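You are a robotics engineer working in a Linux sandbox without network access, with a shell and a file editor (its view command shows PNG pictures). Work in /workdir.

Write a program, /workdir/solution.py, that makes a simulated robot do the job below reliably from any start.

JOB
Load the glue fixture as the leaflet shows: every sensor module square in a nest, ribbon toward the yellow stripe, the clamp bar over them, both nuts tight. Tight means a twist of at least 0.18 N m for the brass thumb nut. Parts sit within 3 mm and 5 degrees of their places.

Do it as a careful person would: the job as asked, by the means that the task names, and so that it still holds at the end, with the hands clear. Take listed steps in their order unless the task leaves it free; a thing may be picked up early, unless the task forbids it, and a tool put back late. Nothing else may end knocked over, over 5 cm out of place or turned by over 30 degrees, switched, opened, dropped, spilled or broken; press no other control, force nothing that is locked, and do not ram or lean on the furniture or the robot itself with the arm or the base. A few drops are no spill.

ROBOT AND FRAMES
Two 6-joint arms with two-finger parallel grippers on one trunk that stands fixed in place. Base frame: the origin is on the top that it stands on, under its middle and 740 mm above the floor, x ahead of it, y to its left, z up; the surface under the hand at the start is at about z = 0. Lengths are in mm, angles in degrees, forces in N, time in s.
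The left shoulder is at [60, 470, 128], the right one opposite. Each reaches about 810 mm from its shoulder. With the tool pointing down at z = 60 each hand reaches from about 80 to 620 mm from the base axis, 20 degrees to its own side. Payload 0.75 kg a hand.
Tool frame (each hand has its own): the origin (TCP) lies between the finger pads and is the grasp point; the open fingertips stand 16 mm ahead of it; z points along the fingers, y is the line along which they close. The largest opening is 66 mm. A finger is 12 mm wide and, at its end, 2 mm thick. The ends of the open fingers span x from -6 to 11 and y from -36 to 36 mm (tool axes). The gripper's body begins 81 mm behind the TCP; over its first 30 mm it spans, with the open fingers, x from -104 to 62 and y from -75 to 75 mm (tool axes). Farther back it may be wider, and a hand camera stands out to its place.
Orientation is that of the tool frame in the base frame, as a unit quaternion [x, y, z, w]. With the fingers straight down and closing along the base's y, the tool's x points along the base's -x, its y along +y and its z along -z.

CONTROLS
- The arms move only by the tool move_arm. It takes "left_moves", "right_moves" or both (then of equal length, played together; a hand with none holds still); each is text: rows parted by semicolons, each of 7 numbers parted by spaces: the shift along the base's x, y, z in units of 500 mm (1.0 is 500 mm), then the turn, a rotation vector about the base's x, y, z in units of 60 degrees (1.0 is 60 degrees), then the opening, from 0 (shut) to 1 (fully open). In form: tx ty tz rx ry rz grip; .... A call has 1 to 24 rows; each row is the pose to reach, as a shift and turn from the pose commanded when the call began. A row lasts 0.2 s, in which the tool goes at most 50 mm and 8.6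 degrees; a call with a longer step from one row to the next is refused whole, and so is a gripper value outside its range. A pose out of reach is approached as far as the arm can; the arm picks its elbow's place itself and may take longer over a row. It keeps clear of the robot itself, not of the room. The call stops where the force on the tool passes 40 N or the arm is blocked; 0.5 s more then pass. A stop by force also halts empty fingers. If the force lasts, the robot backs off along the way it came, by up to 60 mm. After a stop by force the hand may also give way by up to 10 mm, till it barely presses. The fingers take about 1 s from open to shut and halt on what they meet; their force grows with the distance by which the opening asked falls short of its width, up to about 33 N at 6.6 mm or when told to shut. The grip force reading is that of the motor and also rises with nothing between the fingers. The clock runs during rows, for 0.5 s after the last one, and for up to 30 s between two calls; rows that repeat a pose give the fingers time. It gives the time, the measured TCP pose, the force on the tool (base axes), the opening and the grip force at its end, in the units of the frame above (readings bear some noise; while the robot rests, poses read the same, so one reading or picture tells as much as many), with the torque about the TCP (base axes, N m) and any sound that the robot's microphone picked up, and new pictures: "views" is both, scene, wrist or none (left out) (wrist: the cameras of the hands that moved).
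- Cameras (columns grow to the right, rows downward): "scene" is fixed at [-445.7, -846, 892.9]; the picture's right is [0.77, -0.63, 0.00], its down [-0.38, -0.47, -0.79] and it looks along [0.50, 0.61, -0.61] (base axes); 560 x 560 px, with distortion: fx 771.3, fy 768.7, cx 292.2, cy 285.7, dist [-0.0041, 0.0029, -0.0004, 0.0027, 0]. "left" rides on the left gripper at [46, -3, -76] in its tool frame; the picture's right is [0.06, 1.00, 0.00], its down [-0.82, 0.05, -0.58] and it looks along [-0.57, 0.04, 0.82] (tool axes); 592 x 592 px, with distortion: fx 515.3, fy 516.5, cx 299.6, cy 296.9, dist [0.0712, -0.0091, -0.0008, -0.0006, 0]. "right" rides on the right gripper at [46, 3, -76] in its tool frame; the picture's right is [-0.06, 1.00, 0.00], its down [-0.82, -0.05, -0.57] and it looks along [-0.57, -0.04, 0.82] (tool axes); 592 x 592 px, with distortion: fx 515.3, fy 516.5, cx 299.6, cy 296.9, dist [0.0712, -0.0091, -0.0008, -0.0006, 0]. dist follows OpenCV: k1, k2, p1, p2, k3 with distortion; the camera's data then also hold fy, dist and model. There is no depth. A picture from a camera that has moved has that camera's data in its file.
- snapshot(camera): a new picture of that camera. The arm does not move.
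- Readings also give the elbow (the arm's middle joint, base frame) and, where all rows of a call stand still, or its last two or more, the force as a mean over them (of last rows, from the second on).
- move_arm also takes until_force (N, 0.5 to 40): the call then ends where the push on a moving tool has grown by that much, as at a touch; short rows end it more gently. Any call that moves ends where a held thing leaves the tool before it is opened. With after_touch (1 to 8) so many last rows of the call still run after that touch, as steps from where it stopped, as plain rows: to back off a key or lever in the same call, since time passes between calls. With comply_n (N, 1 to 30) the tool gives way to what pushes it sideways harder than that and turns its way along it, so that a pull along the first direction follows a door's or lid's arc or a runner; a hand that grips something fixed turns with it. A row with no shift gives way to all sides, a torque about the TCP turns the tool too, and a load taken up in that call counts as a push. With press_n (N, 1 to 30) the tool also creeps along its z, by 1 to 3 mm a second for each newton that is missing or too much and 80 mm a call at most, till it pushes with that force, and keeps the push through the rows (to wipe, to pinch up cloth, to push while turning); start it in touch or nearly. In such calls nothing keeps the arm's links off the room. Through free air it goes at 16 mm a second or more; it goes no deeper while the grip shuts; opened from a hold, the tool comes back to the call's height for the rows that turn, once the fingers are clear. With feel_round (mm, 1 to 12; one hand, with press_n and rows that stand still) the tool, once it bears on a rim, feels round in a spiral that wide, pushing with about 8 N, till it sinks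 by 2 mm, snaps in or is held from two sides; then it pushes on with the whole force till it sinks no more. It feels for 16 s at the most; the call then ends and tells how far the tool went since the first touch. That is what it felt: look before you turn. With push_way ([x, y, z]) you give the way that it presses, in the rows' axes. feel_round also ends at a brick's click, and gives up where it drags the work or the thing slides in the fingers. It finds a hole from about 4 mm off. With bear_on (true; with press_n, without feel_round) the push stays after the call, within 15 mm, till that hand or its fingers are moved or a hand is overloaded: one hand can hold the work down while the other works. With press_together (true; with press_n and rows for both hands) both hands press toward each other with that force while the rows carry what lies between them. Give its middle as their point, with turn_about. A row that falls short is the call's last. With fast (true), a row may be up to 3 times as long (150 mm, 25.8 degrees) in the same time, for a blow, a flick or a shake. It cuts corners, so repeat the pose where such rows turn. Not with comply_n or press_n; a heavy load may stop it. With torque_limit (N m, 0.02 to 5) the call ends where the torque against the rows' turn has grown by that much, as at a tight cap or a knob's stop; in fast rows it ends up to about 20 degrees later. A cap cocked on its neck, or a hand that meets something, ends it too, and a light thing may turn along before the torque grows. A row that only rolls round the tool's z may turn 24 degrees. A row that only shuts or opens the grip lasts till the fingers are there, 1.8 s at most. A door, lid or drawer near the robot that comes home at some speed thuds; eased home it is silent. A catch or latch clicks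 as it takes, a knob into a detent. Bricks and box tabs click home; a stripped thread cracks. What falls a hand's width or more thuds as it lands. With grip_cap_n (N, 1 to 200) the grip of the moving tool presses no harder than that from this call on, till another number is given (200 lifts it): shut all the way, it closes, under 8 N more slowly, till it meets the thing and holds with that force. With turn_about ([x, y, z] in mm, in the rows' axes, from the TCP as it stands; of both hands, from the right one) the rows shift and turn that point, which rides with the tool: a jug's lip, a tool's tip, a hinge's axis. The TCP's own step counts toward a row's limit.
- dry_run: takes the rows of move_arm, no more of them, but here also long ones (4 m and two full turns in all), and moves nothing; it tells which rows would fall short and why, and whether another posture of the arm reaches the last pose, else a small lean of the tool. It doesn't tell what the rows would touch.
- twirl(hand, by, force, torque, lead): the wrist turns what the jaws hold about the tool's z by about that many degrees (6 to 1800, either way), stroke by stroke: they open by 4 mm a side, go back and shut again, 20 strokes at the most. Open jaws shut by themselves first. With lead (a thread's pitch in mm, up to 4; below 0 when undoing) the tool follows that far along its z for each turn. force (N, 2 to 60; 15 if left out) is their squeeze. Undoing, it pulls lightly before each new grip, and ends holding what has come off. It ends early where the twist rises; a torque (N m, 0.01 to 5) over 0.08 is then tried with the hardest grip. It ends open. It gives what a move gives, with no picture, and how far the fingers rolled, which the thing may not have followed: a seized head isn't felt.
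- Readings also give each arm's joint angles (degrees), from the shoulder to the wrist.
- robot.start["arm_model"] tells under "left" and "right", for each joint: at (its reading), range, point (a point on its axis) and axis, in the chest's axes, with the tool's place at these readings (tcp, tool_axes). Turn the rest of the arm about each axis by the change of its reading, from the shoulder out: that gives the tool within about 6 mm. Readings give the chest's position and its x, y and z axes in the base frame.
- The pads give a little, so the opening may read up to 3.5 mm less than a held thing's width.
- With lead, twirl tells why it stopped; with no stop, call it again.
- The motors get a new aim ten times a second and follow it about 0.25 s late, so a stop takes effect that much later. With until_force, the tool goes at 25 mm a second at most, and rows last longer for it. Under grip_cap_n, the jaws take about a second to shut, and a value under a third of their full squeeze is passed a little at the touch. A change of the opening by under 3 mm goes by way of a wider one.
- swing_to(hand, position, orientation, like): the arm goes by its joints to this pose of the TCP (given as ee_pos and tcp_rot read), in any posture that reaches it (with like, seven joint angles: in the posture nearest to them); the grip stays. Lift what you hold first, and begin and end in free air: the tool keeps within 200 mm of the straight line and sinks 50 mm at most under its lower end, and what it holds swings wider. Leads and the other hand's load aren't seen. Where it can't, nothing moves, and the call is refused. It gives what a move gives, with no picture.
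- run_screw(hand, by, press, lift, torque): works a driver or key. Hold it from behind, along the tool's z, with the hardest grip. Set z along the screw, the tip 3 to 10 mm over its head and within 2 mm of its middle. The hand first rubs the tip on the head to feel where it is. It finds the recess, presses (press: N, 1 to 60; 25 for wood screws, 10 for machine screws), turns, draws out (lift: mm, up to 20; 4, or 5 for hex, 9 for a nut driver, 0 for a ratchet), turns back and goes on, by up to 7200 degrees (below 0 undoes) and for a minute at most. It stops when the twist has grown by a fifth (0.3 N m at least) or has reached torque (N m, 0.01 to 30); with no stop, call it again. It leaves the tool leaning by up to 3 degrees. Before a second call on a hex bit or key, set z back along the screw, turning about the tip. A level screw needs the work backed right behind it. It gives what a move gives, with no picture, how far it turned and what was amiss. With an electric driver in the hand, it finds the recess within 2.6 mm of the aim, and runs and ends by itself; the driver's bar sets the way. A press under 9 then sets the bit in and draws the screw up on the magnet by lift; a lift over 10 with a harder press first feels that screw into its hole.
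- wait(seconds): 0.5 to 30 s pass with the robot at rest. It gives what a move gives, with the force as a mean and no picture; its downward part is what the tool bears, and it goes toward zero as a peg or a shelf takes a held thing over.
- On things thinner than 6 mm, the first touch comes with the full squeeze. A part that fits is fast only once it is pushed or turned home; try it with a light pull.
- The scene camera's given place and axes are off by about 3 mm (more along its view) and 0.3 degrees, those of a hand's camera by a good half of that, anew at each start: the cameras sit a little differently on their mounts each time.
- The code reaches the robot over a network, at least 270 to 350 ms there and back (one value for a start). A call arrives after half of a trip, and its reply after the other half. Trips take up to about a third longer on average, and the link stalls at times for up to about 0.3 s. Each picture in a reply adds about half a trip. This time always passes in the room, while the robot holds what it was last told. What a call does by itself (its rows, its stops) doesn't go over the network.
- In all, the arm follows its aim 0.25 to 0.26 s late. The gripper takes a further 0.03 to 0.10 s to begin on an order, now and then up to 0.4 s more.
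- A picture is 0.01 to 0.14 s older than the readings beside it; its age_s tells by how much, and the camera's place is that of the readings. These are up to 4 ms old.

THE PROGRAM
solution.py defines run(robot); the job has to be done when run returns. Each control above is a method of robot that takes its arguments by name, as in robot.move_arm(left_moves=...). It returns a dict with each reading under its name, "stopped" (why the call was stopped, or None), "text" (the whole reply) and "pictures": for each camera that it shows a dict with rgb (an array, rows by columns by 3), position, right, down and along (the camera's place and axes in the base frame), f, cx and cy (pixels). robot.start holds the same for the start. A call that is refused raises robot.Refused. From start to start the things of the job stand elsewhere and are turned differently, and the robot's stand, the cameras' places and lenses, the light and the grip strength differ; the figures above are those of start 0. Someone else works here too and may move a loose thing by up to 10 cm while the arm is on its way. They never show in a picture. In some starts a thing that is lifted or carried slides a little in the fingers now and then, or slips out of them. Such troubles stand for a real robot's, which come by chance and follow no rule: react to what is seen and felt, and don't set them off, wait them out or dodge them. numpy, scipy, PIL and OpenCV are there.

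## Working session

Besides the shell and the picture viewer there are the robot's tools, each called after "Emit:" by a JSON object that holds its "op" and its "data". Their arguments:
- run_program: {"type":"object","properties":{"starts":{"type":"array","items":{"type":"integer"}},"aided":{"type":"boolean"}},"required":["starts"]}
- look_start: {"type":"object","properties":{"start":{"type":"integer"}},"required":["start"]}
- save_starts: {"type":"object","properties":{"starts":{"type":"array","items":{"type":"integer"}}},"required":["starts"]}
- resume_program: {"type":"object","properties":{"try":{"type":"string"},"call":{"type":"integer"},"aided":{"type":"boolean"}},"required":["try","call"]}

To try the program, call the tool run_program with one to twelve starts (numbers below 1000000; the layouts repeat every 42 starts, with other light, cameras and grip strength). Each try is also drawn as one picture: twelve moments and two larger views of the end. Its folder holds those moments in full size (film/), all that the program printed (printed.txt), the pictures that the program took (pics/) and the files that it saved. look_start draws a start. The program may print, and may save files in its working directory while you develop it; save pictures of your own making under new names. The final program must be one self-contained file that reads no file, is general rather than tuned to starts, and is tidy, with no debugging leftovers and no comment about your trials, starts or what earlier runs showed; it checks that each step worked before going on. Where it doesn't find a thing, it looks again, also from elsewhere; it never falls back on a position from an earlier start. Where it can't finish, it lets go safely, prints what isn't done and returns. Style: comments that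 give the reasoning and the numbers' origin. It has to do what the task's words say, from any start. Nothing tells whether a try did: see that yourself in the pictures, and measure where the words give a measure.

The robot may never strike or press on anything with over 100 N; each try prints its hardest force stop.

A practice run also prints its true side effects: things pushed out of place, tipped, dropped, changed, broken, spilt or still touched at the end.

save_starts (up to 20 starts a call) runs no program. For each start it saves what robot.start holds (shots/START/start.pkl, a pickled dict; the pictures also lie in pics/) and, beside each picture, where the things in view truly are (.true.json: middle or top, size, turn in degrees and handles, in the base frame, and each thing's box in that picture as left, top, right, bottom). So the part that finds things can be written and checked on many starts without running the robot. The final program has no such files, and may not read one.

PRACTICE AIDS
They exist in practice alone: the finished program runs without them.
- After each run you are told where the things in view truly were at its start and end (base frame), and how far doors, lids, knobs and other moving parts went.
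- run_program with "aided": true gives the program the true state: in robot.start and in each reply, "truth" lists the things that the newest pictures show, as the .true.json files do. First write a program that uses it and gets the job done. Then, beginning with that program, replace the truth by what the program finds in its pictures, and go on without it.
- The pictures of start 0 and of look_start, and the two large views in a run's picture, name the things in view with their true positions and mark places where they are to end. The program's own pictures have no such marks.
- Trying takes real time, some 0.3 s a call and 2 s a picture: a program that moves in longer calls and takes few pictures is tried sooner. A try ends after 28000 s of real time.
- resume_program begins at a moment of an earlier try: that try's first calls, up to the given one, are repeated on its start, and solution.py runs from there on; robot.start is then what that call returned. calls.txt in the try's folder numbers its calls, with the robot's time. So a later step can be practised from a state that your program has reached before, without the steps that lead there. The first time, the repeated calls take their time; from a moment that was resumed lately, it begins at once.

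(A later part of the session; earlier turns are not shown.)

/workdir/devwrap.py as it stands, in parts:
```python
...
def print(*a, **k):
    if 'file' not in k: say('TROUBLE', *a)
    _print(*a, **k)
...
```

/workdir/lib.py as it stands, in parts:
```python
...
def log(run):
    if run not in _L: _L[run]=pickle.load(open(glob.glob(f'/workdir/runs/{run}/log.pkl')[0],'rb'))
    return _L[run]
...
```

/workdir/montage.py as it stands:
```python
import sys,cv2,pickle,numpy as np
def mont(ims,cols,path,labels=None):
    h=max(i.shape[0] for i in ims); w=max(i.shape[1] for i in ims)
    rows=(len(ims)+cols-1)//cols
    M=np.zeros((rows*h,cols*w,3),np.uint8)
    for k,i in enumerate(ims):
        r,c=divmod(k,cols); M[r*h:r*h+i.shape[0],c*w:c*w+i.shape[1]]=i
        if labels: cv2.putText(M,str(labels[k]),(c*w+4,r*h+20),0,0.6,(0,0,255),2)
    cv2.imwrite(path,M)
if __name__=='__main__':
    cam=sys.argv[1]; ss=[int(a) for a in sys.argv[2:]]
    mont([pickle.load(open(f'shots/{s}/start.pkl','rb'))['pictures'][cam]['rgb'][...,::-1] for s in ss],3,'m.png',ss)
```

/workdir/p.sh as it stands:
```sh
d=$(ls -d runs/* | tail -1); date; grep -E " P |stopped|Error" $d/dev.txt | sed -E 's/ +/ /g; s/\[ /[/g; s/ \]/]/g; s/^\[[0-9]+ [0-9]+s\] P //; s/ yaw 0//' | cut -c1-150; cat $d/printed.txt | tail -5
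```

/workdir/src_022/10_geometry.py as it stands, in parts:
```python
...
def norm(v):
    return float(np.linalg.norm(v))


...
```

```bash
cd /workdir && ./p.sh; d=$(ls -d runs/* | tail -1); grep -E "off_slot|TROUB|SCREW" $d/dev.txt | cut -c1-150
```

```text
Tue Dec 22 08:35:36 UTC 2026
[282 618s] move_arm stopped: stopped in row 3 (right hand): the force on the tool passed its limit at 42 N (the readings are from after the stop); the
[282 618s] TROUBLE Trying anew: the right arm was stopped (stopped in row 3 (right hand): the force on the tool passed its limit at 42 N (the readings
[343 751s] move_arm stopped: stopped in row 5 (left hand): the force on the tool passed its limit at 45 N (the readings are from after the stop); the 
[343 751s] TROUBLE Trying anew: the left arm was stopped (stopped in row 5 (left hand): the force on the tool passed its limit at 45 N (the readings a
[390 848s] move_arm stopped: stopped in row 4 (left hand): the force on the tool passed its limit at 43 N (the readings are from after the stop); the 
[390 848s] TROUBLE Trying anew: the left arm was stopped (stopped in row 4 (left hand): the force on the tool passed its limit at 43 N (the readings a
[435 943s] move_arm stopped: stopped in row 4 (left hand): the force on the tool passed its limit at 42 N (the readings are from after the stop); the 
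[435 943s] TROUBLE Trying anew: the left arm was stopped (stopped in row 4 (left hand): the force on the tool passed its limit at 42 N (the readings a
[479 1039s] move_arm stopped: stopped in row 5 (left hand): the force on the tool passed its limit at 40 N (the readings are from after the stop); the
[479 1039s] TROUBLE Trying anew: the left arm was stopped (stopped in row 5 (left hand): the force on the tool passed its limit at 40 N (the readings 
[526 1139s] move_arm stopped: stopped in row 10 (left hand): the force on the tool passed its limit at 40 N (the readings are from after the stop); th
[526 1139s] TROUBLE Trying anew: the left arm was stopped (stopped in row 10 (left hand): the force on the tool passed its limit at 40 N (the readings
[586 1265s] move_arm stopped: stopped in row 4 (left hand): the force on the tool passed its limit at 46 N (the readings are from after the stop); the
[586 1265s] TROUBLE Trying anew: the left arm was stopped (stopped in row 4 (left hand): the force on the tool passed its limit at 46 N (the readings 
[631 1361s] move_arm stopped: stopped in row 5 (left hand): the force on the tool passed its limit at 40 N (the readings are from after the stop); the
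[631 1361s] TROUBLE Trying anew: the left arm was stopped (stopped in row 5 (left hand): the force on the tool passed its limit at 40 N (the readings 
[676 1454s] move_arm stopped: stopped in row 5 (left hand): the force on the tool passed its limit at 42 N (the readings are from after the stop); the
[676 1454s] TROUBLE Trying anew: the left arm was stopped (stopped in row 5 (left hand): the force on the tool passed its limit at 42 N (the readings 
[723 1551s] move_arm stopped: stopped in row 2 (left hand): the force on the tool passed its limit at 40 N (the readings are from after the stop); the
[723 1551s] TROUBLE Trying anew: the left arm was stopped (stopped in row 2 (left hand): the force on the tool passed its limit at 40 N (the readings 
[774 1668s] move_arm stopped: stopped in row 5 (right hand): the force on the tool passed its limit at 41 N (the readings are from after the stop); th
[774 1668s] TROUBLE Trying anew: the right arm was stopped (stopped in row 5 (right hand): the force on the tool passed its limit at 41 N (the reading
[822 1766s] move_arm stopped: stopped in row 2 (right hand): the force on the tool passed its limit at 42 N (the readings are from after the stop); th
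[822 1766s] TROUBLE Trying anew: the right arm was stopped (stopped in row 2 (right hand): the force on the tool passed its limit at 42 N (the reading
[902 1935s] move_arm stopped: stopped in row 5 (right hand): the force on the tool passed its limit at 40 N (the readings are from after the stop); th
[902 1935s] TROUBLE Trying anew: the right arm was stopped (stopped in row 5 (right hand): the force on the tool passed its limit at 40 N (the reading
    ~~~~~~~~~~~~^^^^^
  File "solution.py", line 1720, in complete
    raise Trouble(f"a {kind.name} is not in its place")
<run_path>.Trouble: a thumb nut is not in its place

[262 574s]     off_slot [ 0.5 31.5] rel [-0.3 -0.4 31.5 -0.5 -0.  -0.1] tips [-2.9  0.1  2.5]
[264 578s]     off_slot [ 0.6 20.1] rel [-0.6  0.2 20.1  0.9 -0.2 -0. ] tips [-2.8 -0.1  2.3]
[276 604s]     off_slot [ 0.9 16.8] rel [ 0.9 -0.1 16.8 -1.3  6.2  0.1] tips [-2.4 -0.  -0.2]
[282 618s] TROUBLE Trying anew: the right arm was stopped (stopped in row 3 (right hand): the force on the tool passed its limit at 42 N (the readings
[312 686s]     off_slot [ 0.6 33.3] rel [-0.3 -0.5 33.3  0.3  0.4  0.1] tips [-3.1 -0.2  3. ]
[314 690s]     off_slot [ 1.2 18.7] rel [-0.4 -1.2 18.7 -0.3  0.6 -0. ] tips [-3.  -0.1  2.9]
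[326 715s]     off_slot [ 0.4 16. ] rel [-0.3 -0.3 16.  -0.8  4.3  0.1] tips [-2.2 -0.   0.6]
[328 720s]     off_slot [ 0.7 16. ] rel [-0.2 -0.6 16.  -0.7  4.3  0.2] tips [-2.3 -0.   0.6]
[330 724s]     off_slot [ 0.6 16. ] rel [-0.1 -0.6 16.  -0.6  4.3  0.1] tips [-2.2 -0.   0.5]
[332 728s]     off_slot [ 0.6 16. ] rel [ 0.2 -0.6 16.  -0.5  4.2  0.1] tips [-2.2 -0.   0.5]
[334 732s]     off_slot [ 0.6 16. ] rel [ 0.3 -0.5 16.  -0.3  4.3  0. ] tips [-2.2 -0.   0.5]
[338 739s]     off_slot [ 4.2 16.9] rel [-3.9 -1.6 16.9 -0.4  0.7  0.1] tips [-2.2 -0.   0.5]
[343 751s] TROUBLE Trying anew: the left arm was stopped (stopped in row 5 (left hand): the force on the tool passed its limit at 45 N (the readings a
[373 811s]     off_slot [ 1.5 31.8] rel [-0.8  1.3 31.8 -0.6  0.2  0.8] tips [-2.9  0.2  2.1]
[375 815s]     off_slot [ 1.5 20. ] rel [-1.3 -0.8 20.   1.1  0.1 -0.4] tips [-2.9 -0.1  2. ]
[387 840s]     off_slot [ 1.4 16.3] rel [-1.3  0.2 16.3 -0.1  4.9 -0.1] tips [-2.1 -0.1  0.1]
[390 848s] TROUBLE Trying anew: the left arm was stopped (stopped in row 4 (left hand): the force on the tool passed its limit at 43 N (the readings a
[418 908s]     off_slot [ 0.7 31.9] rel [-0.6  0.4 31.9 -0.1 -0.   0.3] tips [-2.5  0.   2.2]
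[420 911s]     off_slot [ 1.2 19.9] rel [-1.2 -0.4 19.9 -0.3  0.3  0.1] tips [-2.4  0.1  2. ]
[432 934s]     off_slot [ 1.  15.9] rel [ 0.1  1.  15.9 -0.6  4.6  0.1] tips [-1.6  0.2  0.8]
[435 943s] TROUBLE Trying anew: the left arm was stopped (stopped in row 4 (left hand): the force on the tool passed its limit at 42 N (the readings a
[463 1003s]     off_slot [ 0.4 33.2] rel [-0.2  0.4 33.2  0.8  0.   0.1] tips [-3.4 -0.1  3.5]
[465 1007s]     off_slot [ 1.1 19.7] rel [-0.6 -0.9 19.7 -0.3  0.5 -0.1] tips [-3.4 -0.   3.5]
[476 1030s]     off_slot [ 1.3 16. ] rel [-1.2 -0.3 16.  -0.2  4.3  0.1] tips [-2.4 -0.   0.6]
[479 1039s] TROUBLE Trying anew: the left arm was stopped (stopped in row 5 (left hand): the force on the tool passed its limit at 40 N (the readings 
[510 1103s]     off_slot [ 0.8 32.2] rel [-0.3 -0.7 32.2 -0.3  0.1 -0.1] tips [-4.4  0.2  2.6]
[512 1107s]     off_slot [ 1.4 20.2] rel [-1.3  0.6 20.2  1.   0.2 -0.2] tips [-4.3 -0.   2.4]
[524 1131s]     off_slot [ 1.9 16.2] rel [-1.9  0.1 16.2  0.1  4.7  0.2] tips [-2.9 -0.2  0.1]
[526 1139s] TROUBLE Trying anew: the left arm was stopped (stopped in row 10 (left hand): the force on the tool passed its limit at 40 N (the readings
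[555 1200s]     off_slot [ 1.1 31.7] rel [-1.1  0.1 31.7 -0.1 -0.   0.3] tips [-3.2  0.1  2.8]
[557 1204s]     off_slot [ 1.6 20.3] rel [-0.8 -1.3 20.3 -0.4  0.1  0.1] tips [-3.1  0.2  2.6]
[569 1229s]     off_slot [ 0.3 15.9] rel [ 0.2 -0.3 15.9 -0.1  4.6  0.1] tips [-2.5  0.2  0.9]
[571 1234s]     off_slot [ 0.6 15.9] rel [ 0.3 -0.5 15.9  0.6  5.  -0.3] tips [-2.5  0.1  0.4]
[574 1240s]     off_slot [ 0.8 15.9] rel [ 0.6 -0.6 15.9  0.6  5.  -0.2] tips [-2.5  0.2  0.4]
[576 1244s]     off_slot [ 0.9 15.9] rel [ 0.7 -0.5 15.9  0.8  5.1  0.1] tips [-2.5  0.1  0.4]
[578 1248s]     off_slot [ 1.  15.9] rel [ 0.8 -0.5 15.9  0.8  5.1  0.1] tips [-2.5  0.2  0.4]
[582 1255s]     off_slot [ 6.1 16.8] rel [-3.6 -4.9 16.8 -1.1  0.7  0. ] tips [-2.5  0.2  0.4]
[586 1265s] TROUBLE Trying anew: the left arm was stopped (stopped in row 4 (left hand): the force on the tool passed its limit at 46 N (the readings 
[615 1326s]     off_slot [ 0.7 32.1] rel [-0.7 -0.1 32.1  0.3 -0.2  0. ] tips [-1.6 -0.1  2.9]
[617 1330s]     off_slot [ 0.5 18.4] rel [ 0.4  0.3 18.4 -0.1 -0.  -0.2] tips [-1.6 -0.1  2.9]
[628 1353s]     off_slot [ 0.9 16.2] rel [-0.9 -0.1 16.2 -0.   4.5 -0.1] tips [-0.4 -0.1  0.6]
[631 1361s] TROUBLE Trying anew: the left arm was stopped (stopped in row 5 (left hand): the force on the tool passed its limit at 40 N (the readings 
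[659 1417s]     off_slot [ 1.1 32.1] rel [-0.9 -0.6 32.1 -0.2  0.2  0. ] tips [-3.2 -0.   2.9]
[661 1421s]     off_slot [ 1.4 19.9] rel [-0.7  1.2 19.9  1.2  0.4 -0.1] tips [-3.  -0.2  2.7]
[673 1445s]     off_slot [ 1.5 16. ] rel [-1.5  0.1 16.  -2.4  6.  -0.1] tips [-2.2 -0.1  0.4]
[676 1454s] TROUBLE Trying anew: the left arm was stopped (stopped in row 5 (left hand): the force on the tool passed its limit at 42 N (the readings 
[705 1514s]     off_slot [ 1.1 32.4] rel [-1.   0.4 32.4 -0.8 -0.1  0. ] tips [-2.4  0.1  3.6]
[707 1517s]     off_slot [ 1.  19.7] rel [-0.6 -0.7 19.7 -0.5  0.3  0.2] tips [-2.4  0.1  3.5]
[719 1542s]     off_slot [ 1.4 16. ] rel [-0.9 -1.  16.   0.8  5.3  0. ] tips [-1.3  0.1  0.9]
[723 1551s] TROUBLE Trying anew: the left arm was stopped (stopped in row 2 (left hand): the force on the tool passed its limit at 40 N (the readings 
[741 1594s] TROUBLE Trying anew: the thumb nut is not where it was
[756 1630s]     off_slot [ 1.3 29.8] rel [-0.1  1.3 29.8  0.7 -0.  -0.2] tips [-3.5 -0.1  2.7]
[758 1634s]     off_slot [ 1. 20.] rel [ 0.3 -1.  20.   0.1  0.1 -0.3] tips [-3.4 -0.1  2.6]
[770 1659s]     off_slot [ 0.5 16.6] rel [ 0.3 -0.4 16.6 -1.4  1.9 -0. ] tips [-4.2  0.1 -0.3]
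[774 1668s] TROUBLE Trying anew: the right arm was stopped (stopped in row 5 (right hand): the force on the tool passed its limit at 41 N (the reading
[803 1728s]     off_slot [ 0.2 32.8] rel [-0.  -0.2 32.8  0.6  0.3  0.2] tips [-3.  -0.1  3.6]
[805 1732s]     off_slot [ 1.4 20.1] rel [ 0.  -1.4 20.1  0.1 -0.3  0. ] tips [-2.9 -0.1  3.6]
[817 1756s]     off_slot [ 2.5 16.3] rel [ 1.7 -1.8 16.3  0.6  0.2 -0.1] tips [-3.5 -0.1 -0.5]
[822 1766s] TROUBLE Trying anew: the right arm was stopped (stopped in row 2 (right hand): the force on the tool passed its limit at 42 N (the reading
[851 1834s]     off_slot [ 1.2 33.1] rel [-0.  -1.2 33.1  0.1  0.4  0.3] tips [-2.5  0.1  4. ]
[853 1837s]     off_slot [ 0.8 20.7] rel [-0.  -0.8 20.7  0.3  0.2  0.1] tips [-2.5  0.   4. ]
[865 1861s]     off_slot [ 2.2 16.4] rel [ 2.2 -0.1 16.4 -0.9  0.9  0. ] tips [-3.3  0.1  0.3]
[876 1881s]     off_slot [ 0.3 16.3] rel [-0.1  0.3 16.3  0.9  1.   0. ] tips [-3.5 -0.1 -0.5]
[878 1885s]     off_slot [ 1.5 16.3] rel [-1.4  0.6 16.3  1.3  1.2 -0.1] tips [-3.6 -0.1 -0.6]
[880 1890s]     off_slot [ 1.7 16.3] rel [-1.6  0.7 16.3  1.2  1.2 -0.1] tips [-3.6 -0.1 -0.6]
[882 1894s]     off_slot [ 1.7 16.3] rel [-1.6  0.6 16.3  1.   1.1 -0.1] tips [-3.7 -0.  -0.5]
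[884 1898s]     off_slot [ 1.6 16.2] rel [-1.6  0.4 16.2  1.2  1.  -0.1] tips [-3.7 -0.  -0.5]
[888 1905s]     off_slot [ 2.3 16.4] rel [ 2.  -1.  16.4 -0.5 -0.5 -0. ] tips [-3.6 -0.1 -0.6]
[900 1930s]     off_slot [ 0.8 16.2] rel [ 0.4 -0.7 16.2  0.1  0.5  0.4] tips [-3.7 -0.  -0.6]
[902 1935s] TROUBLE Trying anew: the right arm was stopped (stopped in row 5 (right hand): the force on the tool passed its limit at 40 N (the reading
[902 1935s] TROUBLE Traceback (most recent call last):
```

```bash
cd /workdir && ls runs | tail -3 && diff -r src src_022 | head -80; sed -n '1,60p' runs/031_start4/dev.txt | cut -c1-170 | sed -E 's/ +/ /g'
```

```text
029_start4
030_start4
031_start4
diff -r src/70_handling.py src_022/70_handling.py
213,216c213,214
<     def insert(self, arm, slot):
<         """Lowers the load into its slot; a nut only over its stud's tip, which enters 2.5 mm before the thread begins."""
<         kind = arm.load.kind
<         entry = (RIM_TOP if kind is MODULE else STUD_TOP) - slot[2, 3]  # the height from which the slot guides it
---
>     def insert(self, arm, slot, entry, within):
>         """Lowers the load into a slot that begins to guide it at the height `entry`."""
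221,223c219,220
<             early = entry - apply(inv(arm.load.T), (TIP_X, 0, TIP_Z))[2]
<             within, home = {MODULE: (1.0, np.clip(early + 1.2, 2.2, 3.8)), BAR: (0.6, 2.2), NUT: (0.5, entry - 0.8)}[kind]
<             if self.lower(arm, slot, self.align(arm, slot, entry + 2.5, within), home):
---
>             early = entry - apply(inv(arm.load.T), (TIP_X, 0, TIP_Z))[2] if arm.load.kind is MODULE else 0
>             if self.lower(arm, slot, self.align(arm, slot, entry + 2.5, within), np.clip(early + 1.2, 2.2, 3.8)):
226c223
<         raise Trouble(f"the {kind.name} does not go in")
---
>         raise Trouble(f"the {arm.load.kind.name} does not go in")
228,232c225,248
<     def start_thread(self, arm):
<         """Turns the nut in the fingers onto the thread with a light push, as far as the wrist goes, and lets go."""
<         arm.move(moved(arm.aim, z=-3), touching=True, pace=SLOW)
<         arm.roll(max(self.planner.stroke(arm)[1] - arm.twist, 3), 10, torque_limit=0.12)
<         return self.release(arm)
---
>     def takes_thread(self, arm):
>         """Turns the nut in the fingers with a light push and tries it with a light pull, which lifts a loose one."""
>         arm.move(moved(arm.aim, z=-4), touching=True, pace=SLOW)
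>         turn = self.planner.stroke(arm)[1] - arm.twist
>         arm.roll(turn, 10, torque_limit=0.15)
>         arm.relax()
>         height = arm.tool[2, 3]
>         arm.move(moved(arm.tool, z=7), touching=True, pace=SLOW)
>         return arm.tool[2, 3] < height + 3
> 
>     def start_nut(self, arm, slot):
>         """Sets the nut on its stud, whose tip enters 2 mm before the thread begins, and turns it till it holds."""
>         entry = STUD_TOP - slot[2, 3]
>         for _ in range(4):
>             self.travel(arm, raised(self.tool_for(arm, slot, entry + 22)))
>             self.off_slot(arm, slot)
>             above = self.align(arm, slot, entry + 2.5, 0.5)
>             arm.move(moved(arm.aim, z=entry - 2 - above), touching=True, pace=SLOW)
>             low, high = self.planner.stroke(arm)
>             if arm.twist > max(high - 180, low):  # wind back, to have half a turn for finding the thread
>                 arm.roll(max(high - 180, low) - arm.twist, 10)
>             if self.takes_thread(arm):
>                 return self.release(arm)
>         raise Trouble("the thumb nut does not take the thread")
diff -r src/80_job.py src_022/80_job.py
99c99,101
<             return self.tighten(arm, slot, part.T @ grasp.T)
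---
>             if not self.takes_thread(arm):
>                 raise Trouble("the thumb nut lay loose on its stud")
>             return self.tighten(arm, self.release(arm), slot, part.T @ grasp.T)
109,110c111
<             self.insert(arm, slot @ turn)
<             self.tighten(arm, slot, target @ turn @ grasp.T)
---
>             self.tighten(arm, self.start_nut(arm, slot @ turn), slot, target @ turn @ grasp.T)
112c113
<             self.insert(arm, slot)
---
>             self.insert(arm, slot, *{MODULE: (RIM_TOP - NEST_FLOOR, 1.0), BAR: (STUD_TOP - COLLAR_TOP, 0.6)}[kind])
116,117c117
<     def tighten(self, arm, slot, tool):
<         nut = self.start_thread(arm)
---
>     def tighten(self, arm, nut, slot, tool):
[247 540s] PICK right thumb nut [ 141.4 -254.7 -1.3 -0.2 0.1 0. ] lean 0 width 25.5
[249 547s] fixture 0.78/56 [-6.3 -3.7 2.8 -0.2 -0.9 -0.4]
[249 547s] thumb nut 0.95/72 moved [-2.9 -1.8 -2.3 -0.3 0. 0. ] at [-118.3 -205.2 -3.5 -0.5 0.1 -0.1] true [-117. -205. 0.5] yaw -77 tilt 0
[249 547s] thumb nut 0.96/73 moved [-0. -0. -0. -0.2 0.1 0. ] at [-118.3 -205.2 -3.6 -0.8 0.1 -0.1] true [-117. -205. 0.5] yaw -77 tilt 0
[251 551s] thumb nut 1.01/127 moved [ 0.4 -0.3 2.8 0.1 1.5 -0. ] at [-117.9 -205.5 -0.7 0.1 1.5 -0.1] true [-117. -205. 0.5] yaw -77 tilt 0
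[251 551s] thumb nut 1.02/127 moved [-0. 0. 0. 0.1 0. -0. ] at [-118. -205.5 -0.7 0.2 1.6 -0.1] true [-117. -205. 0.5] yaw -77 tilt 0
[252 555s] slow [ 0.2 -0. 0.4 -0.3 -0. 0.1]
[253 557s] slow [-0.2 -0.1 -0.4 0.2 -0.1 -0.3]
[254 559s] slow [-0.1 -0.6 0.3 0. 0. -0. ]
[254 559s] nudge from [-0.4 -0.7 -0. 0.2 -0.1 -0.3]
[256 562s] settled [-0.3 -0.9 0.1 0.2 -0. -0.1]
[257 564s] opening 0 -> 24.4
[259 566s] thumb nut 1.11/127 moved [ 0.5 -0.1 -0.6 -0.2 0.9 0. ] at [-118.7 -206.9 10.4 -0.6 1.3 0.1] true [-118. -206. 12.5] yaw -76 tilt 1
[259 566s] INSERT [ 0. 118. 36. 0. 0. -60.] q [ 69.5 -9.5 142.5 0.2 47.8 69.2]
[262 574s] thumb nut 1.08/127 moved [-0.4 -0.1 0.7 -0.3 0.5 0. ] at [ 0.1 120.1 67.8 -0.2 0.5 -59.8] true [ -1. 117. 67.5] yaw -137 tilt 1
[262 574s] fixture 0.96/288 [ 1.5 3. -1.1 1. 1.3 0.7]
[262 574s] off_slot [ 0.5 31.5] rel [-0.3 -0.4 31.5 -0.5 -0. -0.1] tips [-2.9 0.1 2.5]
[264 578s] thumb nut 1.14/127 moved [-0.1 0.3 0.3 1. -0.2 0. ] at [ -0.2 118.6 56. 0.7 -0.5 -59.9] true [ 0. 118. 55.5] yaw -137 tilt 1
[264 578s] fixture 0.97/275 [0.1 0.2 0.5 0.3 2.2 0.2]
[264 578s] off_slot [ 0.6 20.1] rel [-0.6 0.2 20.1 0.9 -0.2 -0. ] tips [-2.8 -0.1 2.3]
[265 583s] slow [-0.9 -0.3 -2.9 -0.3 0.4 -0. ]
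[266 585s] slow [-0.4 -0.5 -6.3 -0.3 -0. 0.1]
[267 587s] slow [-0.5 -0.9 -6.1 -0.5 0.2 0. ]
[268 589s] slow [-0.6 -0.4 -5.3 -0.4 0.2 0. ]
[269 591s] slow [-0.5 -0.2 -3.7 -0.4 0.1 0. ]
[270 592s] slow [-0.3 -0.2 -3.6 -0.1 0. 0. ]
[270 592s] nudge from [-3.2 -2.4 -3.9 -1.9 0.9 0.2]
[275 603s] settled [-1.8 1.7 -3.7 -1.7 -1.4 0.1]
[276 604s] thumb nut 1.29/127 moved [-0.4 -0.1 2.3 -1. 4.1 0. ] at [ 0.9 117. 52.5 2.1 6.4 -59.9] true [ 1. 116. 51.5] yaw -135 tilt 6
[276 604s] fixture 0.99/272 [ 0.4 0.1 1. 0.1 3.2 -0.1]
[276 604s] off_slot [ 0.9 16.8] rel [ 0.9 -0.1 16.8 -1.3 6.2 0.1] tips [-2.4 -0. -0.2]
[277 609s] slow [-0.1 0.7 -2.5 -0.2 -0.2 0.2]
[278 611s] slow [ 0.2 0. -6.1 -0.1 0.2 -0. ]
[279 613s] slow [ 0. 0. -6.1 -0.2 0.1 0. ]
[280 614s] slow [ 0.1 -0.6 -5.9 -0.3 0.1 -0.1]
[281 616s] slow [-0. -0.9 -5.9 -0.3 0.1 0.1]
[281 616s] nudge from [ 0.3 -0.7 -6.2 -1. 0.3 0.2]
[282 618s] move_arm stopped: stopped in row 3 (right hand): the force on the tool passed its limit at 42 N (the readings are from after the stop); the commanded pose is n
[282 618s] TROUBLE Trying anew: the right arm was stopped (stopped in row 3 (right hand): the force on the tool passed its limit at 42 N (the readings are from after the 
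[283 619s] PUT ASIDE
[283 619s] SET DOWN [170. 40. 0. 0. 0. 0.1]
[286 625s] thumb nut 1.13/128 moved [ 0.7 0. -0.4 0.7 -0.4 0. ] at [-86.5 90.4 66.5 0.5 -0.4 -0.3] true [-86. 91. 67.5] yaw -76 tilt 1
[286 625s] fixture 0.70/42 [-1.5 -1.5 0.9 -0.1 -0. 0.2]
[288 629s] thumb nut 1.14/128 moved [ 0.1 -0. -0.1 -0. -0.2 -0. ] at [-87. 89.3 14.6 0.3 -0.2 0.1] true [-87. 91. 15.5] yaw -75 tilt 1
[288 629s] fixture 0.84/143 [ 0.1 -2.1 0.7 -0.6 -1.2 -0.3]
[289 632s] slow [-0. 0.5 0.9 0.3 -0.2 -0. ]
[290 634s] pushed [-1.3 -1. -1.1 -0.2 0.2 -0. ]
[291 636s] pushed [-0.9 -0.3 -2.8 -0.1 0.2 -0. ]
[293 639s] opening 36 -> 36.1
[295 642s] fixture 0.87/158 [-0.1 -1.7 1.3 -0.8 -1.3 -0.3]
[295 642s] thumb nut 1.17/128 moved [-0.2 1.1 0.6 -0.4 1.6 0. ] at [-86.1 91.9 0.4 -0.4 1.6 0. ] true [-86. 92. 0.5] yaw -75 tilt 0
[295 642s] thumb nut 1.17/129 moved [ 0. 0. -0. 0.1 -0.1 0. ] at [-86. 92. 0.3 -0.4 1.6 0. ] true [-86. 92. 0.5] yaw -75 tilt 0
[296 647s] PICK left thumb nut [170.8 41.4 0.3 0. 0. 0.1] lean 0 width 25.5
[299 659s] fixture 0.79/202 [-0.3 1. 1. -0.3 -1.6 -0.1]
[299 659s] thumb nut 0.94/73 moved [ 2.2 -0. -3.1 0. -0.1 -0. ] at [-85. 92.1 -2.7 0. -0.1 0.1] true [-86. 92. 0.5] yaw -75 tilt 0
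[299 659s] thumb nut 0.94/72 moved [ 0.1 0. -0.2 0.1 -0. -0. ] at [-84.9 92.1 -2.9 0.1 -0.1 0.1] true [-86. 92. 0.5] yaw -75 tilt 0
[301 662s] fixture 0.87/178 [-0. 0.3 0.9 -0.4 -1.4 -0.2]
[301 662s] thumb nut 1.04/126 moved [-0.3 -0.3 2.6 -0.4 1.1 0. ] at [-85.7 91.9 -0.3 -0.4 1.1 0.2] true [-86. 92. 0.5] yaw -75 tilt 0
[301 662s] thumb nut 1.05/127 moved [ 0. 0. -0.1 0.1 -0.1 0. ] at [-85.7 92. -0.4 -0.4 1. 0.2] true [-86. 92. 0.5] yaw -75 tilt 0
[302 667s] slow [-0.6 -0.7 0.7 -0.4 0.2 0.1]
```

```bash
cd /workdir && for d in runs/01[6-9]* runs/02[0-2]*; do [ -f $d/dev.txt ] && { echo "== $d $(grep -c PICK $d/dev.txt) picks; $(grep -o 'END.*real' $d/dev.txt | grep -o True | wc -l) placed"; grep -E "TROUBLE" $d/dev.txt | head -4 | sed -E 's/TROUBLE Trying anew://; s/; the commanded.*//; s/stopped in row [0-9]+ \([a-z]+ hand\)://' | cut -c1-130; }; done
```

```text
== runs/016_start1 8 picks; 0 placed
[190 433s]  the clamp bar is not where it was
[364 830s]  the fingers did not shut on the thumb nut as they should
[429 980s]  the fingers did not shut on the thumb nut as they should
[473 1081s]  the left arm was stopped ( the held thing left the tool
== runs/016_start22 20 picks; 0 placed
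[187 426s]  the left arm was stopped ( the arm was blocked (arm near the robot's body)
[193 436s]  the left arm was stopped (out of reach)
[200 448s]  the left arm was stopped (out of reach)
[206 459s]  the left arm was stopped (out of reach)
== runs/016_start30 16 picks; 0 placed
[143 338s]  the sensor module does not go in
[327 699s]  the right arm was stopped (out of reach)
[331 705s]  the right arm was stopped (out of reach)
[335 711s]  the right arm was stopped (out of reach)
== runs/016_start9 9 picks; 0 placed
[187 423s]  the sensor module does not go in
[538 1126s]  the right arm was stopped ( the held thing left the tool
[543 1140s]  the thumb nut is not where it was
[589 1238s]  the right arm was stopped ( the force on the tool passed its limit at 44 N (the readings are from after the stop)
== runs/018_start30 0 picks; 0 placed
== runs/019_start30 0 picks; 0 placed
== runs/020_start0 0 picks; 0 placed
== runs/021_start1 7 picks; 7 placed
== runs/021_start22 8 picks; 7 placed
[372 859s]  the thumb nut is not where it was
== runs/021_start30 10 picks; 7 placed
[201 460s]  there is no room to grip the clamp bar that way
[248 541s]  the thumb nut is not where it was
[251 554s]  the thumb nut is not where it was
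== runs/021_start36 5 picks; 4 placed
[210 448s]  the left arm was stopped ( the held thing left the tool
[263 612s]  a clamp bar is nowhere to be seen
[311 789s]  a clamp bar is nowhere to be seen
[359 965s]  a clamp bar is nowhere to be seen
== runs/021_start6 10 picks; 7 placed
[210 489s]  there is no room to grip the clamp bar that way
[308 692s]  the left arm was stopped ( the force on the tool passed its limit at 40 N (the readings are from after the stop)
== runs/021_start9 8 picks; 7 placed
[197 476s]  the clamp bar is not where it was
== runs/022_start10 16 picks; 4 placed
[115 309s]  there is no room to grip the sensor module that way
[210 500s]  the right arm was stopped ( the held thing left the tool
[217 520s]  the clamp bar is not where it was
[223 544s]  the clamp bar is not where it was
== runs/022_start11 21 picks; 5 placed
[82 274s]  the fingers did not shut on the sensor module as they should
[157 432s]  the sensor module is not where it was
[296 730s]  the right arm was stopped ( the held thing left the tool
[365 826s]  the right arm was stopped ( the force on the tool passed its limit at 44 N (the readings are from after the stop)
== runs/022_start12 0 picks; 0 placed
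== runs/022_start14 9 picks; 7 placed
== runs/022_start15 9 picks; 7 placed
[162 447s]  the sensor module is not where it was
== runs/022_start16 6 picks; 5 placed
[288 710s]  the right arm was stopped ( the held thing left the tool
[293 719s]  no hand can get at the thumb nut
[293 719s]  no hand can get at the thumb nut
[293 719s]  no hand can get at the thumb nut
== runs/022_start17 10 picks; 5 placed
[224 552s]  the right arm was stopped ( the held thing left the tool
[299 734s]  the left arm was stopped ( the held thing left the tool
[402 919s]  the left arm was stopped ( the force on the tool passed its limit at 41 N (the readings are from after the stop)
[404 922s]  the left arm was stopped ( the force on the tool passed its limit at 51 N (the readings are from after the stop)
== runs/022_start2 8 picks; 7 placed
== runs/022_start3 9 picks; 5 placed
[232 499s]  the fixture does not show as it should
[340 728s]  the left arm was stopped ( the held thing left the tool
[403 884s]  the left arm was stopped ( the force on the tool passed its limit at 45 N (the readings are from after the stop)
[405 887s]  the left arm was stopped ( the force on the tool passed its limit at 60 N (the readings are from after the stop)
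== runs/022_start4 8 picks; 7 placed
[371 841s]  the thumb nut is not where it was
== runs/022_start7 10 picks; 5 placed
[510 1169s]  the thumb nut does not come tight
[655 1443s]  the thumb nut does not come tight
[671 1476s]  the thumb nut lay loose on its stud
[673 1479s]  the left arm was stopped ( the held thing left the tool
== runs/022_start8 0 picks; 0 placed
```

```bash
cd /workdir && python - <<'E'
from lib import *
for r in ('022_start2','022_start4','022_start14','022_start15','021_start1','021_start22','021_start9','021_start6','021_start30'):
    L=log(r); F=np.array([c[7] for c in L['calls']]); n=np.linalg.norm(F,axis=1)
    print(r,len(F),np.percentile(n,[50,90,99,100]).round(1),np.percentile(F[:,2],[0,1,50,99,100]).round(1),[L['calls'][i][0] for i in np.argsort(-n)[:5]])
E
```

```text
022_start2 559 [ 3.2  8.  13.1 21.5] [-20.   -9.3  -0.4  11.9  16. ] [479, 333, 331, 477, 476]
022_start4 495 [ 4.5 11.9 19.3 25.9] [-23.1  -9.4  -0.2  12.9  17.1] [274, 442, 259, 262, 261]
022_start14 673 [ 3.1  7.1 11.8 17.7] [-17.1  -8.3  -0.3   9.6  14.9] [530, 305, 527, 483, 191]
022_start15 569 [ 3.4  7.2 12.1 20.2] [-20.1  -7.4  -0.3   9.3  15. ] [504, 312, 309, 501, 31]
021_start1 636 [ 3.2  7.  13.  15.5] [-14.2  -8.6  -0.4   8.7  15.2] [288, 478, 254, 291, 255]
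021_start22 533 [ 3.1  7.6 15.  26.5] [-25.8  -9.5  -0.3  11.4  17.6] [263, 260, 408, 259, 261]
021_start9 615 [ 3.6  8.7 13.3 23.5] [-23.   -8.9  -0.3  12.   15.9] [302, 506, 300, 503, 67]
021_start6 552 [ 3.2  8.  14.  21. ] [-19.6  -9.6  -0.2  12.8  18.4] [471, 318, 349, 346, 468]
021_start30 488 [ 3.5  9.3 17.3 22.1] [-21.3  -9.4  -0.1  12.5  16.2] [283, 422, 230, 231, 281]
```

```bash
cd /workdir && cat runs/022_start8/dev.txt | cut -c1-150; tail -3 runs/022_start8/calls.txt; cat runs/022_start8/printed.txt; cat lib.py; ls runs/022_start12; cat runs/022_start12/dev.txt | tail -3 | cut -c1-150
```

```text
32 110.0 s move_arm
33 113.4 s move_arm
34 114.4 s move_arm
import glob,pickle,json,sys,time
for _f in sorted(glob.glob('/workdir/src/[1-8]*.py')): exec(compile(open(_f).read(),_f,'exec'))
from montage import mont
from dev import start,truth,zoom
np.set_printoptions(precision=2,suppress=True,linewidth=160)
def draw(pic,things,k=2,crop=None,others=(),img=None):
    im=cv2.resize(pic.rgb[...,::-1],None,fx=k,fy=k,interpolation=cv2.INTER_CUBIC) if img is None else img
    for n,(sh,T) in enumerate(things):
        l=Outline(pic,sh,T,[t for j,t in enumerate(things) if j!=n]+list(others),spacing=2.5)
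        if not len(l): continue
        o,w=l.search(pic,2)
        for p,oo,ww in zip(l.pixels,o,w):
            c=(0,255,0) if ww>.25 and abs(oo)<1.5 else (0,0,255)
            cv2.circle(im,(int((p[0]+.5)*k*16-8),int((p[1]+.5)*k*16-8)),14,c,-1,cv2.LINE_AA,4)
    if crop is not None:
        x,y,r=crop; im=cv2.getRectSubPix(im,(int(2*r*k),int(2*r*k)),(x*k,y*k))
    return im
def load(run): return pickle.load(open(glob.glob(f'/workdir/runs/{run}*/log.pkl')[0],'rb'))
def six(T): return np.r_[T[:3,3],turn_of(T)]
def read(r,h):
    T=np.eye(4); T[:3,:3]=Rotation.from_quat(r[h+'_tcp_rot']).as_matrix(); T[:3,3]=r[h+'_ee_pos']; return T
def calibrate(make,d,free,views,rounds=(8,6,4,3,3,2),sd=3.0,spread=(30,30,30,10,10,10)):
    """views: dicts with pic,T,others,(arg). make(d,arg)->Shape"""
    d=dict(d); d0=dict(d)
    for reach in rounds:
        H=np.eye(len(free))/sd**2; g=np.array([(d0[k]-d[k])/sd**2 for k in free]); tot=0; cache={}
        for v in views:
            arg=v.get('arg')
            if arg not in cache:
                pieces=make(d,arg); sh=Shape(pieces)
                C=sh.corners; dC=[(np.vstack([p for _,p in make({**d,k:d[k]+.01},arg)])-C)/.01 for k in free]
                own=np.concatenate([[k]*len(p) for k,(_,p) in enumerate(pieces)])
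                cache[arg]=sh,C,np.array(dC),own
            sh,C,dC,own=cache[arg]; pic=v['pic']; sp=v.get('spread',spread)
            f=fit(pic,sh,v['T'],v.get('others',()),prior=v.get('prior'),spread=sp,reaches=(reach,reach)); T=v['T']=f.T; v['share']=f.share
            l=Outline(pic,sh,T,v.get('others',()))
            if len(l)<12: continue
            o,w=l.search(pic,reach); w=w/(1+(o/max(.5*reach,1))**2)**2/1.5**2
            e=sh.edges; a,b=e[:,:3],e[:,3:6]; ab=b-a
            s=np.clip(((l.points[:,None]-a)*ab).sum(2)/(ab**2).sum(1),0,1)
            dist=np.linalg.norm(a+s[...,None]*ab-l.points[:,None],axis=2)+1e3*(e[:,14][None]!=l.piece[:,None])
            ie=dist.argmin(1); s=s[np.arange(len(ie)),ie]
            ia=(np.linalg.norm(a[ie][:,None]-C,axis=2)+1e3*(own[None]!=l.piece[:,None])).argmin(1)
            ib=(np.linalg.norm(b[ie][:,None]-C,axis=2)+1e3*(own[None]!=l.piece[:,None])).argmin(1)
            ac=lambda U,P:(pic.project(apply(U,P))*l.normal).sum(1)
            now=ac(T,l.points)
            Jp=np.stack([ac(T@pose(x[:3],x[3:]),l.points)-now for x in .01*np.eye(6)],1)/.01
            Jd=np.stack([ac(T,l.points+.01*(c[ia]*(1-s[:,None])+c[ib]*s[:,None]))-now for c in dC],1)/.01
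            pull=np.diag(1/np.square(np.array(sp,float))); aw=six(inv(v['prior'])@T) if v.get('prior') is not None else np.zeros(6)
            A=Jp.T@(Jp*w[:,None])+pull; B=Jp.T@(Jd*w[:,None]); Ai=np.linalg.inv(A)
            H+=Jd.T@(Jd*w[:,None])-B.T@Ai@B; g+=Jd.T@(w*o)-B.T@Ai@(Jp.T@(w*o)-pull@aw)
        st=np.linalg.solve(H,g)
        for k,x in zip(free,st): d[k]+=x
        print('reach',reach,'share',np.mean([v['share'] for v in views]).round(3),'step',np.abs(st).max().round(2))
    print(', '.join('%s=%.2f(%.2f)'%(k,d[k],s) for k,s in zip(free,np.sqrt(np.diag(np.linalg.inv(H))))))
    return d
class FakeArm:
    def __init__(s,v):
        s.name=v['hand']; s.side=1 if s.name=='left' else -1; s.mount=v['mount']; s.given_mount=v['given']; s.offsets=np.zeros(6); s.width=v['width']; s.bench=np.array(COLOURS['table'],float)
def views_of(path):
    D=pickle.load(open(path,'rb')); arms={}; V=[]
    for v in D['views']:
        a=arms.setdefault(v['hand'],FakeArm(v)); a.width=v['width']; a.read=v['read']; V.append(View(a,v['pic']))
    return D,arms,V
PAL=np.array([(255,255,255),(128,0,128),(0,220,255),(255,80,0),(0,110,0)],np.float32)
def kinds_img(k): return np.clip(k@PAL,0,255).astype(np.uint8)
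def tpose(t):
    n=t['name']; c=np.array(t['centre'],float)
    if n=='sensor module': return MODULE,flat(c[0],c[1],c[2]-13.5,t['yaw'])
    if n=='clamp bar': return BAR,flat(c[0],c[1],c[2]-4,t['yaw']+90)
    if n=='brass thumb nut': return NUT,flat(c[0],c[1],c[2]-7.5,0)
    if n=='leaflet': return LEAFLET,flat(c[0],c[1],0,t['yaw']+90)@flat(-96.5,0)
    return TRAY,flat(c[0],c[1],0,t['yaw']+90)
KINDS={k.name:k for k in (FIXTURE,MODULE,BAR,NUT,TRAY,LEAFLET,STAND)}
_L={}
def log(run):
    if run not in _L: _L[run]=pickle.load(open(glob.glob(f'/workdir/runs/{run}/log.pkl')[0],'rb'))
    return _L[run]
def moment(run,n):
    """view and scene as they were at call n"""
    v=[v for v in log(run)['views'] if v['n']<=n][-1]; a=FakeArm({'given':None,**v}); a.offsets=v['offsets']
    pic=dict(v['pic']); pic['rgb']=cv2.imdecode(pic['rgb'],1)
    a.read=v['read'] if 'read' in v else inverse(a.side,Picture(pic).pose@inv(v['given']))
    a.tool=forward(a.side,a.read+a.offsets); a.joints=a.read+a.offsets; a.bench=v.get('bench',a.bench)
    a.load=v['load'] and Thing(KINDS[v['load'][0]],v['load'][1])
    S=Scene([a,FakeArm({'given':None,**v})]); S.things=[]
    for k,T,p in v['things']: S.things.append(Thing(KINDS[k],T)); S.things[-1].placed=p
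    S.fixture=(S.all(FIXTURE)+[None])[0]; V=View(a,pic); V.truth=v['truth']; V.n=v['n']
    return V,S
def bright(im,g=.6): return (255*(im/255.)**g).astype(np.uint8)
def overlay(V,S,thing,T,k=1.5,leave=None):
    pic=V.hues() if thing.kind in (NUT,BAR) else V
    im=bright(cv2.resize(V.rgb[...,::-1],None,fx=k,fy=k,interpolation=cv2.INTER_CUBIC))
    return draw(pic,[(thing.kind.shape,T)],k=k,others=S.behind(V,leave or [thing]),img=im)
def scatter(x,y,c=None,title='',size=(380,270)):
    x,y=np.asarray(x,float),np.asarray(y,float); w,h=size; im=np.full((h,w,3),255,np.uint8)
    x0,x1,y0,y1=x.min(),x.max()+1e-6,*np.percentile(y,[.5,99.5]); y0,y1=y0-.1*(y1-y0),y1+.1*(y1-y0)+1e-6
    for v in np.linspace(y0,y1,6)[1:-1]:
        r=int(h-(v-y0)/(y1-y0)*h); cv2.line(im,(0,r),(w,r),(225,)*3); cv2.putText(im,'%.2f'%v,(0,r),0,.38,(0,0,0))
    for k in range(len(x)): cv2.circle(im,(int(35+(x[k]-x0)/(x1-x0)*(w-40)),int(h-(y[k]-y0)/(y1-y0)*h)),2,c[k] if c is not None else (0,0,0),-1)
    cv2.putText(im,'%s x %.0f..%.0f'%(title,x0,x1),(30,12),0,.42,(0,0,0)); cv2.rectangle(im,(0,0),(w-1,h-1),(0,0,0)); return im
def series(run,hand,nmax=1e9):
    L=log(run); side=1 if hand=='left' else -1
    q=np.delete(L['start'][hand+'_joint angles'],2); C=DOWN.copy(); C[:3,3]=L['start'][hand+'_ee_pos']
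    out=[]; prev=q
    for n,h,rows,t,j,p,st,F in L['calls']:
        if h!=hand: continue
        if n>nmax or st: break
        d=rows[-1,:6]*np.repeat((500,60),3); C=pose(C[:3,3]+d[:3],d[3:])@pose(turn=turn_of(C))
        q=np.delete(j,2); q=q+np.linalg.pinv(jacobian(side,q)[:3])@(p-forward(side,q)[:3,3])
        out.append((n,inverse(side,C),q,q-prev,len(rows),t,C,F)); prev=q
    return out
dev.txt
pics
printed.txt
solution.py
```

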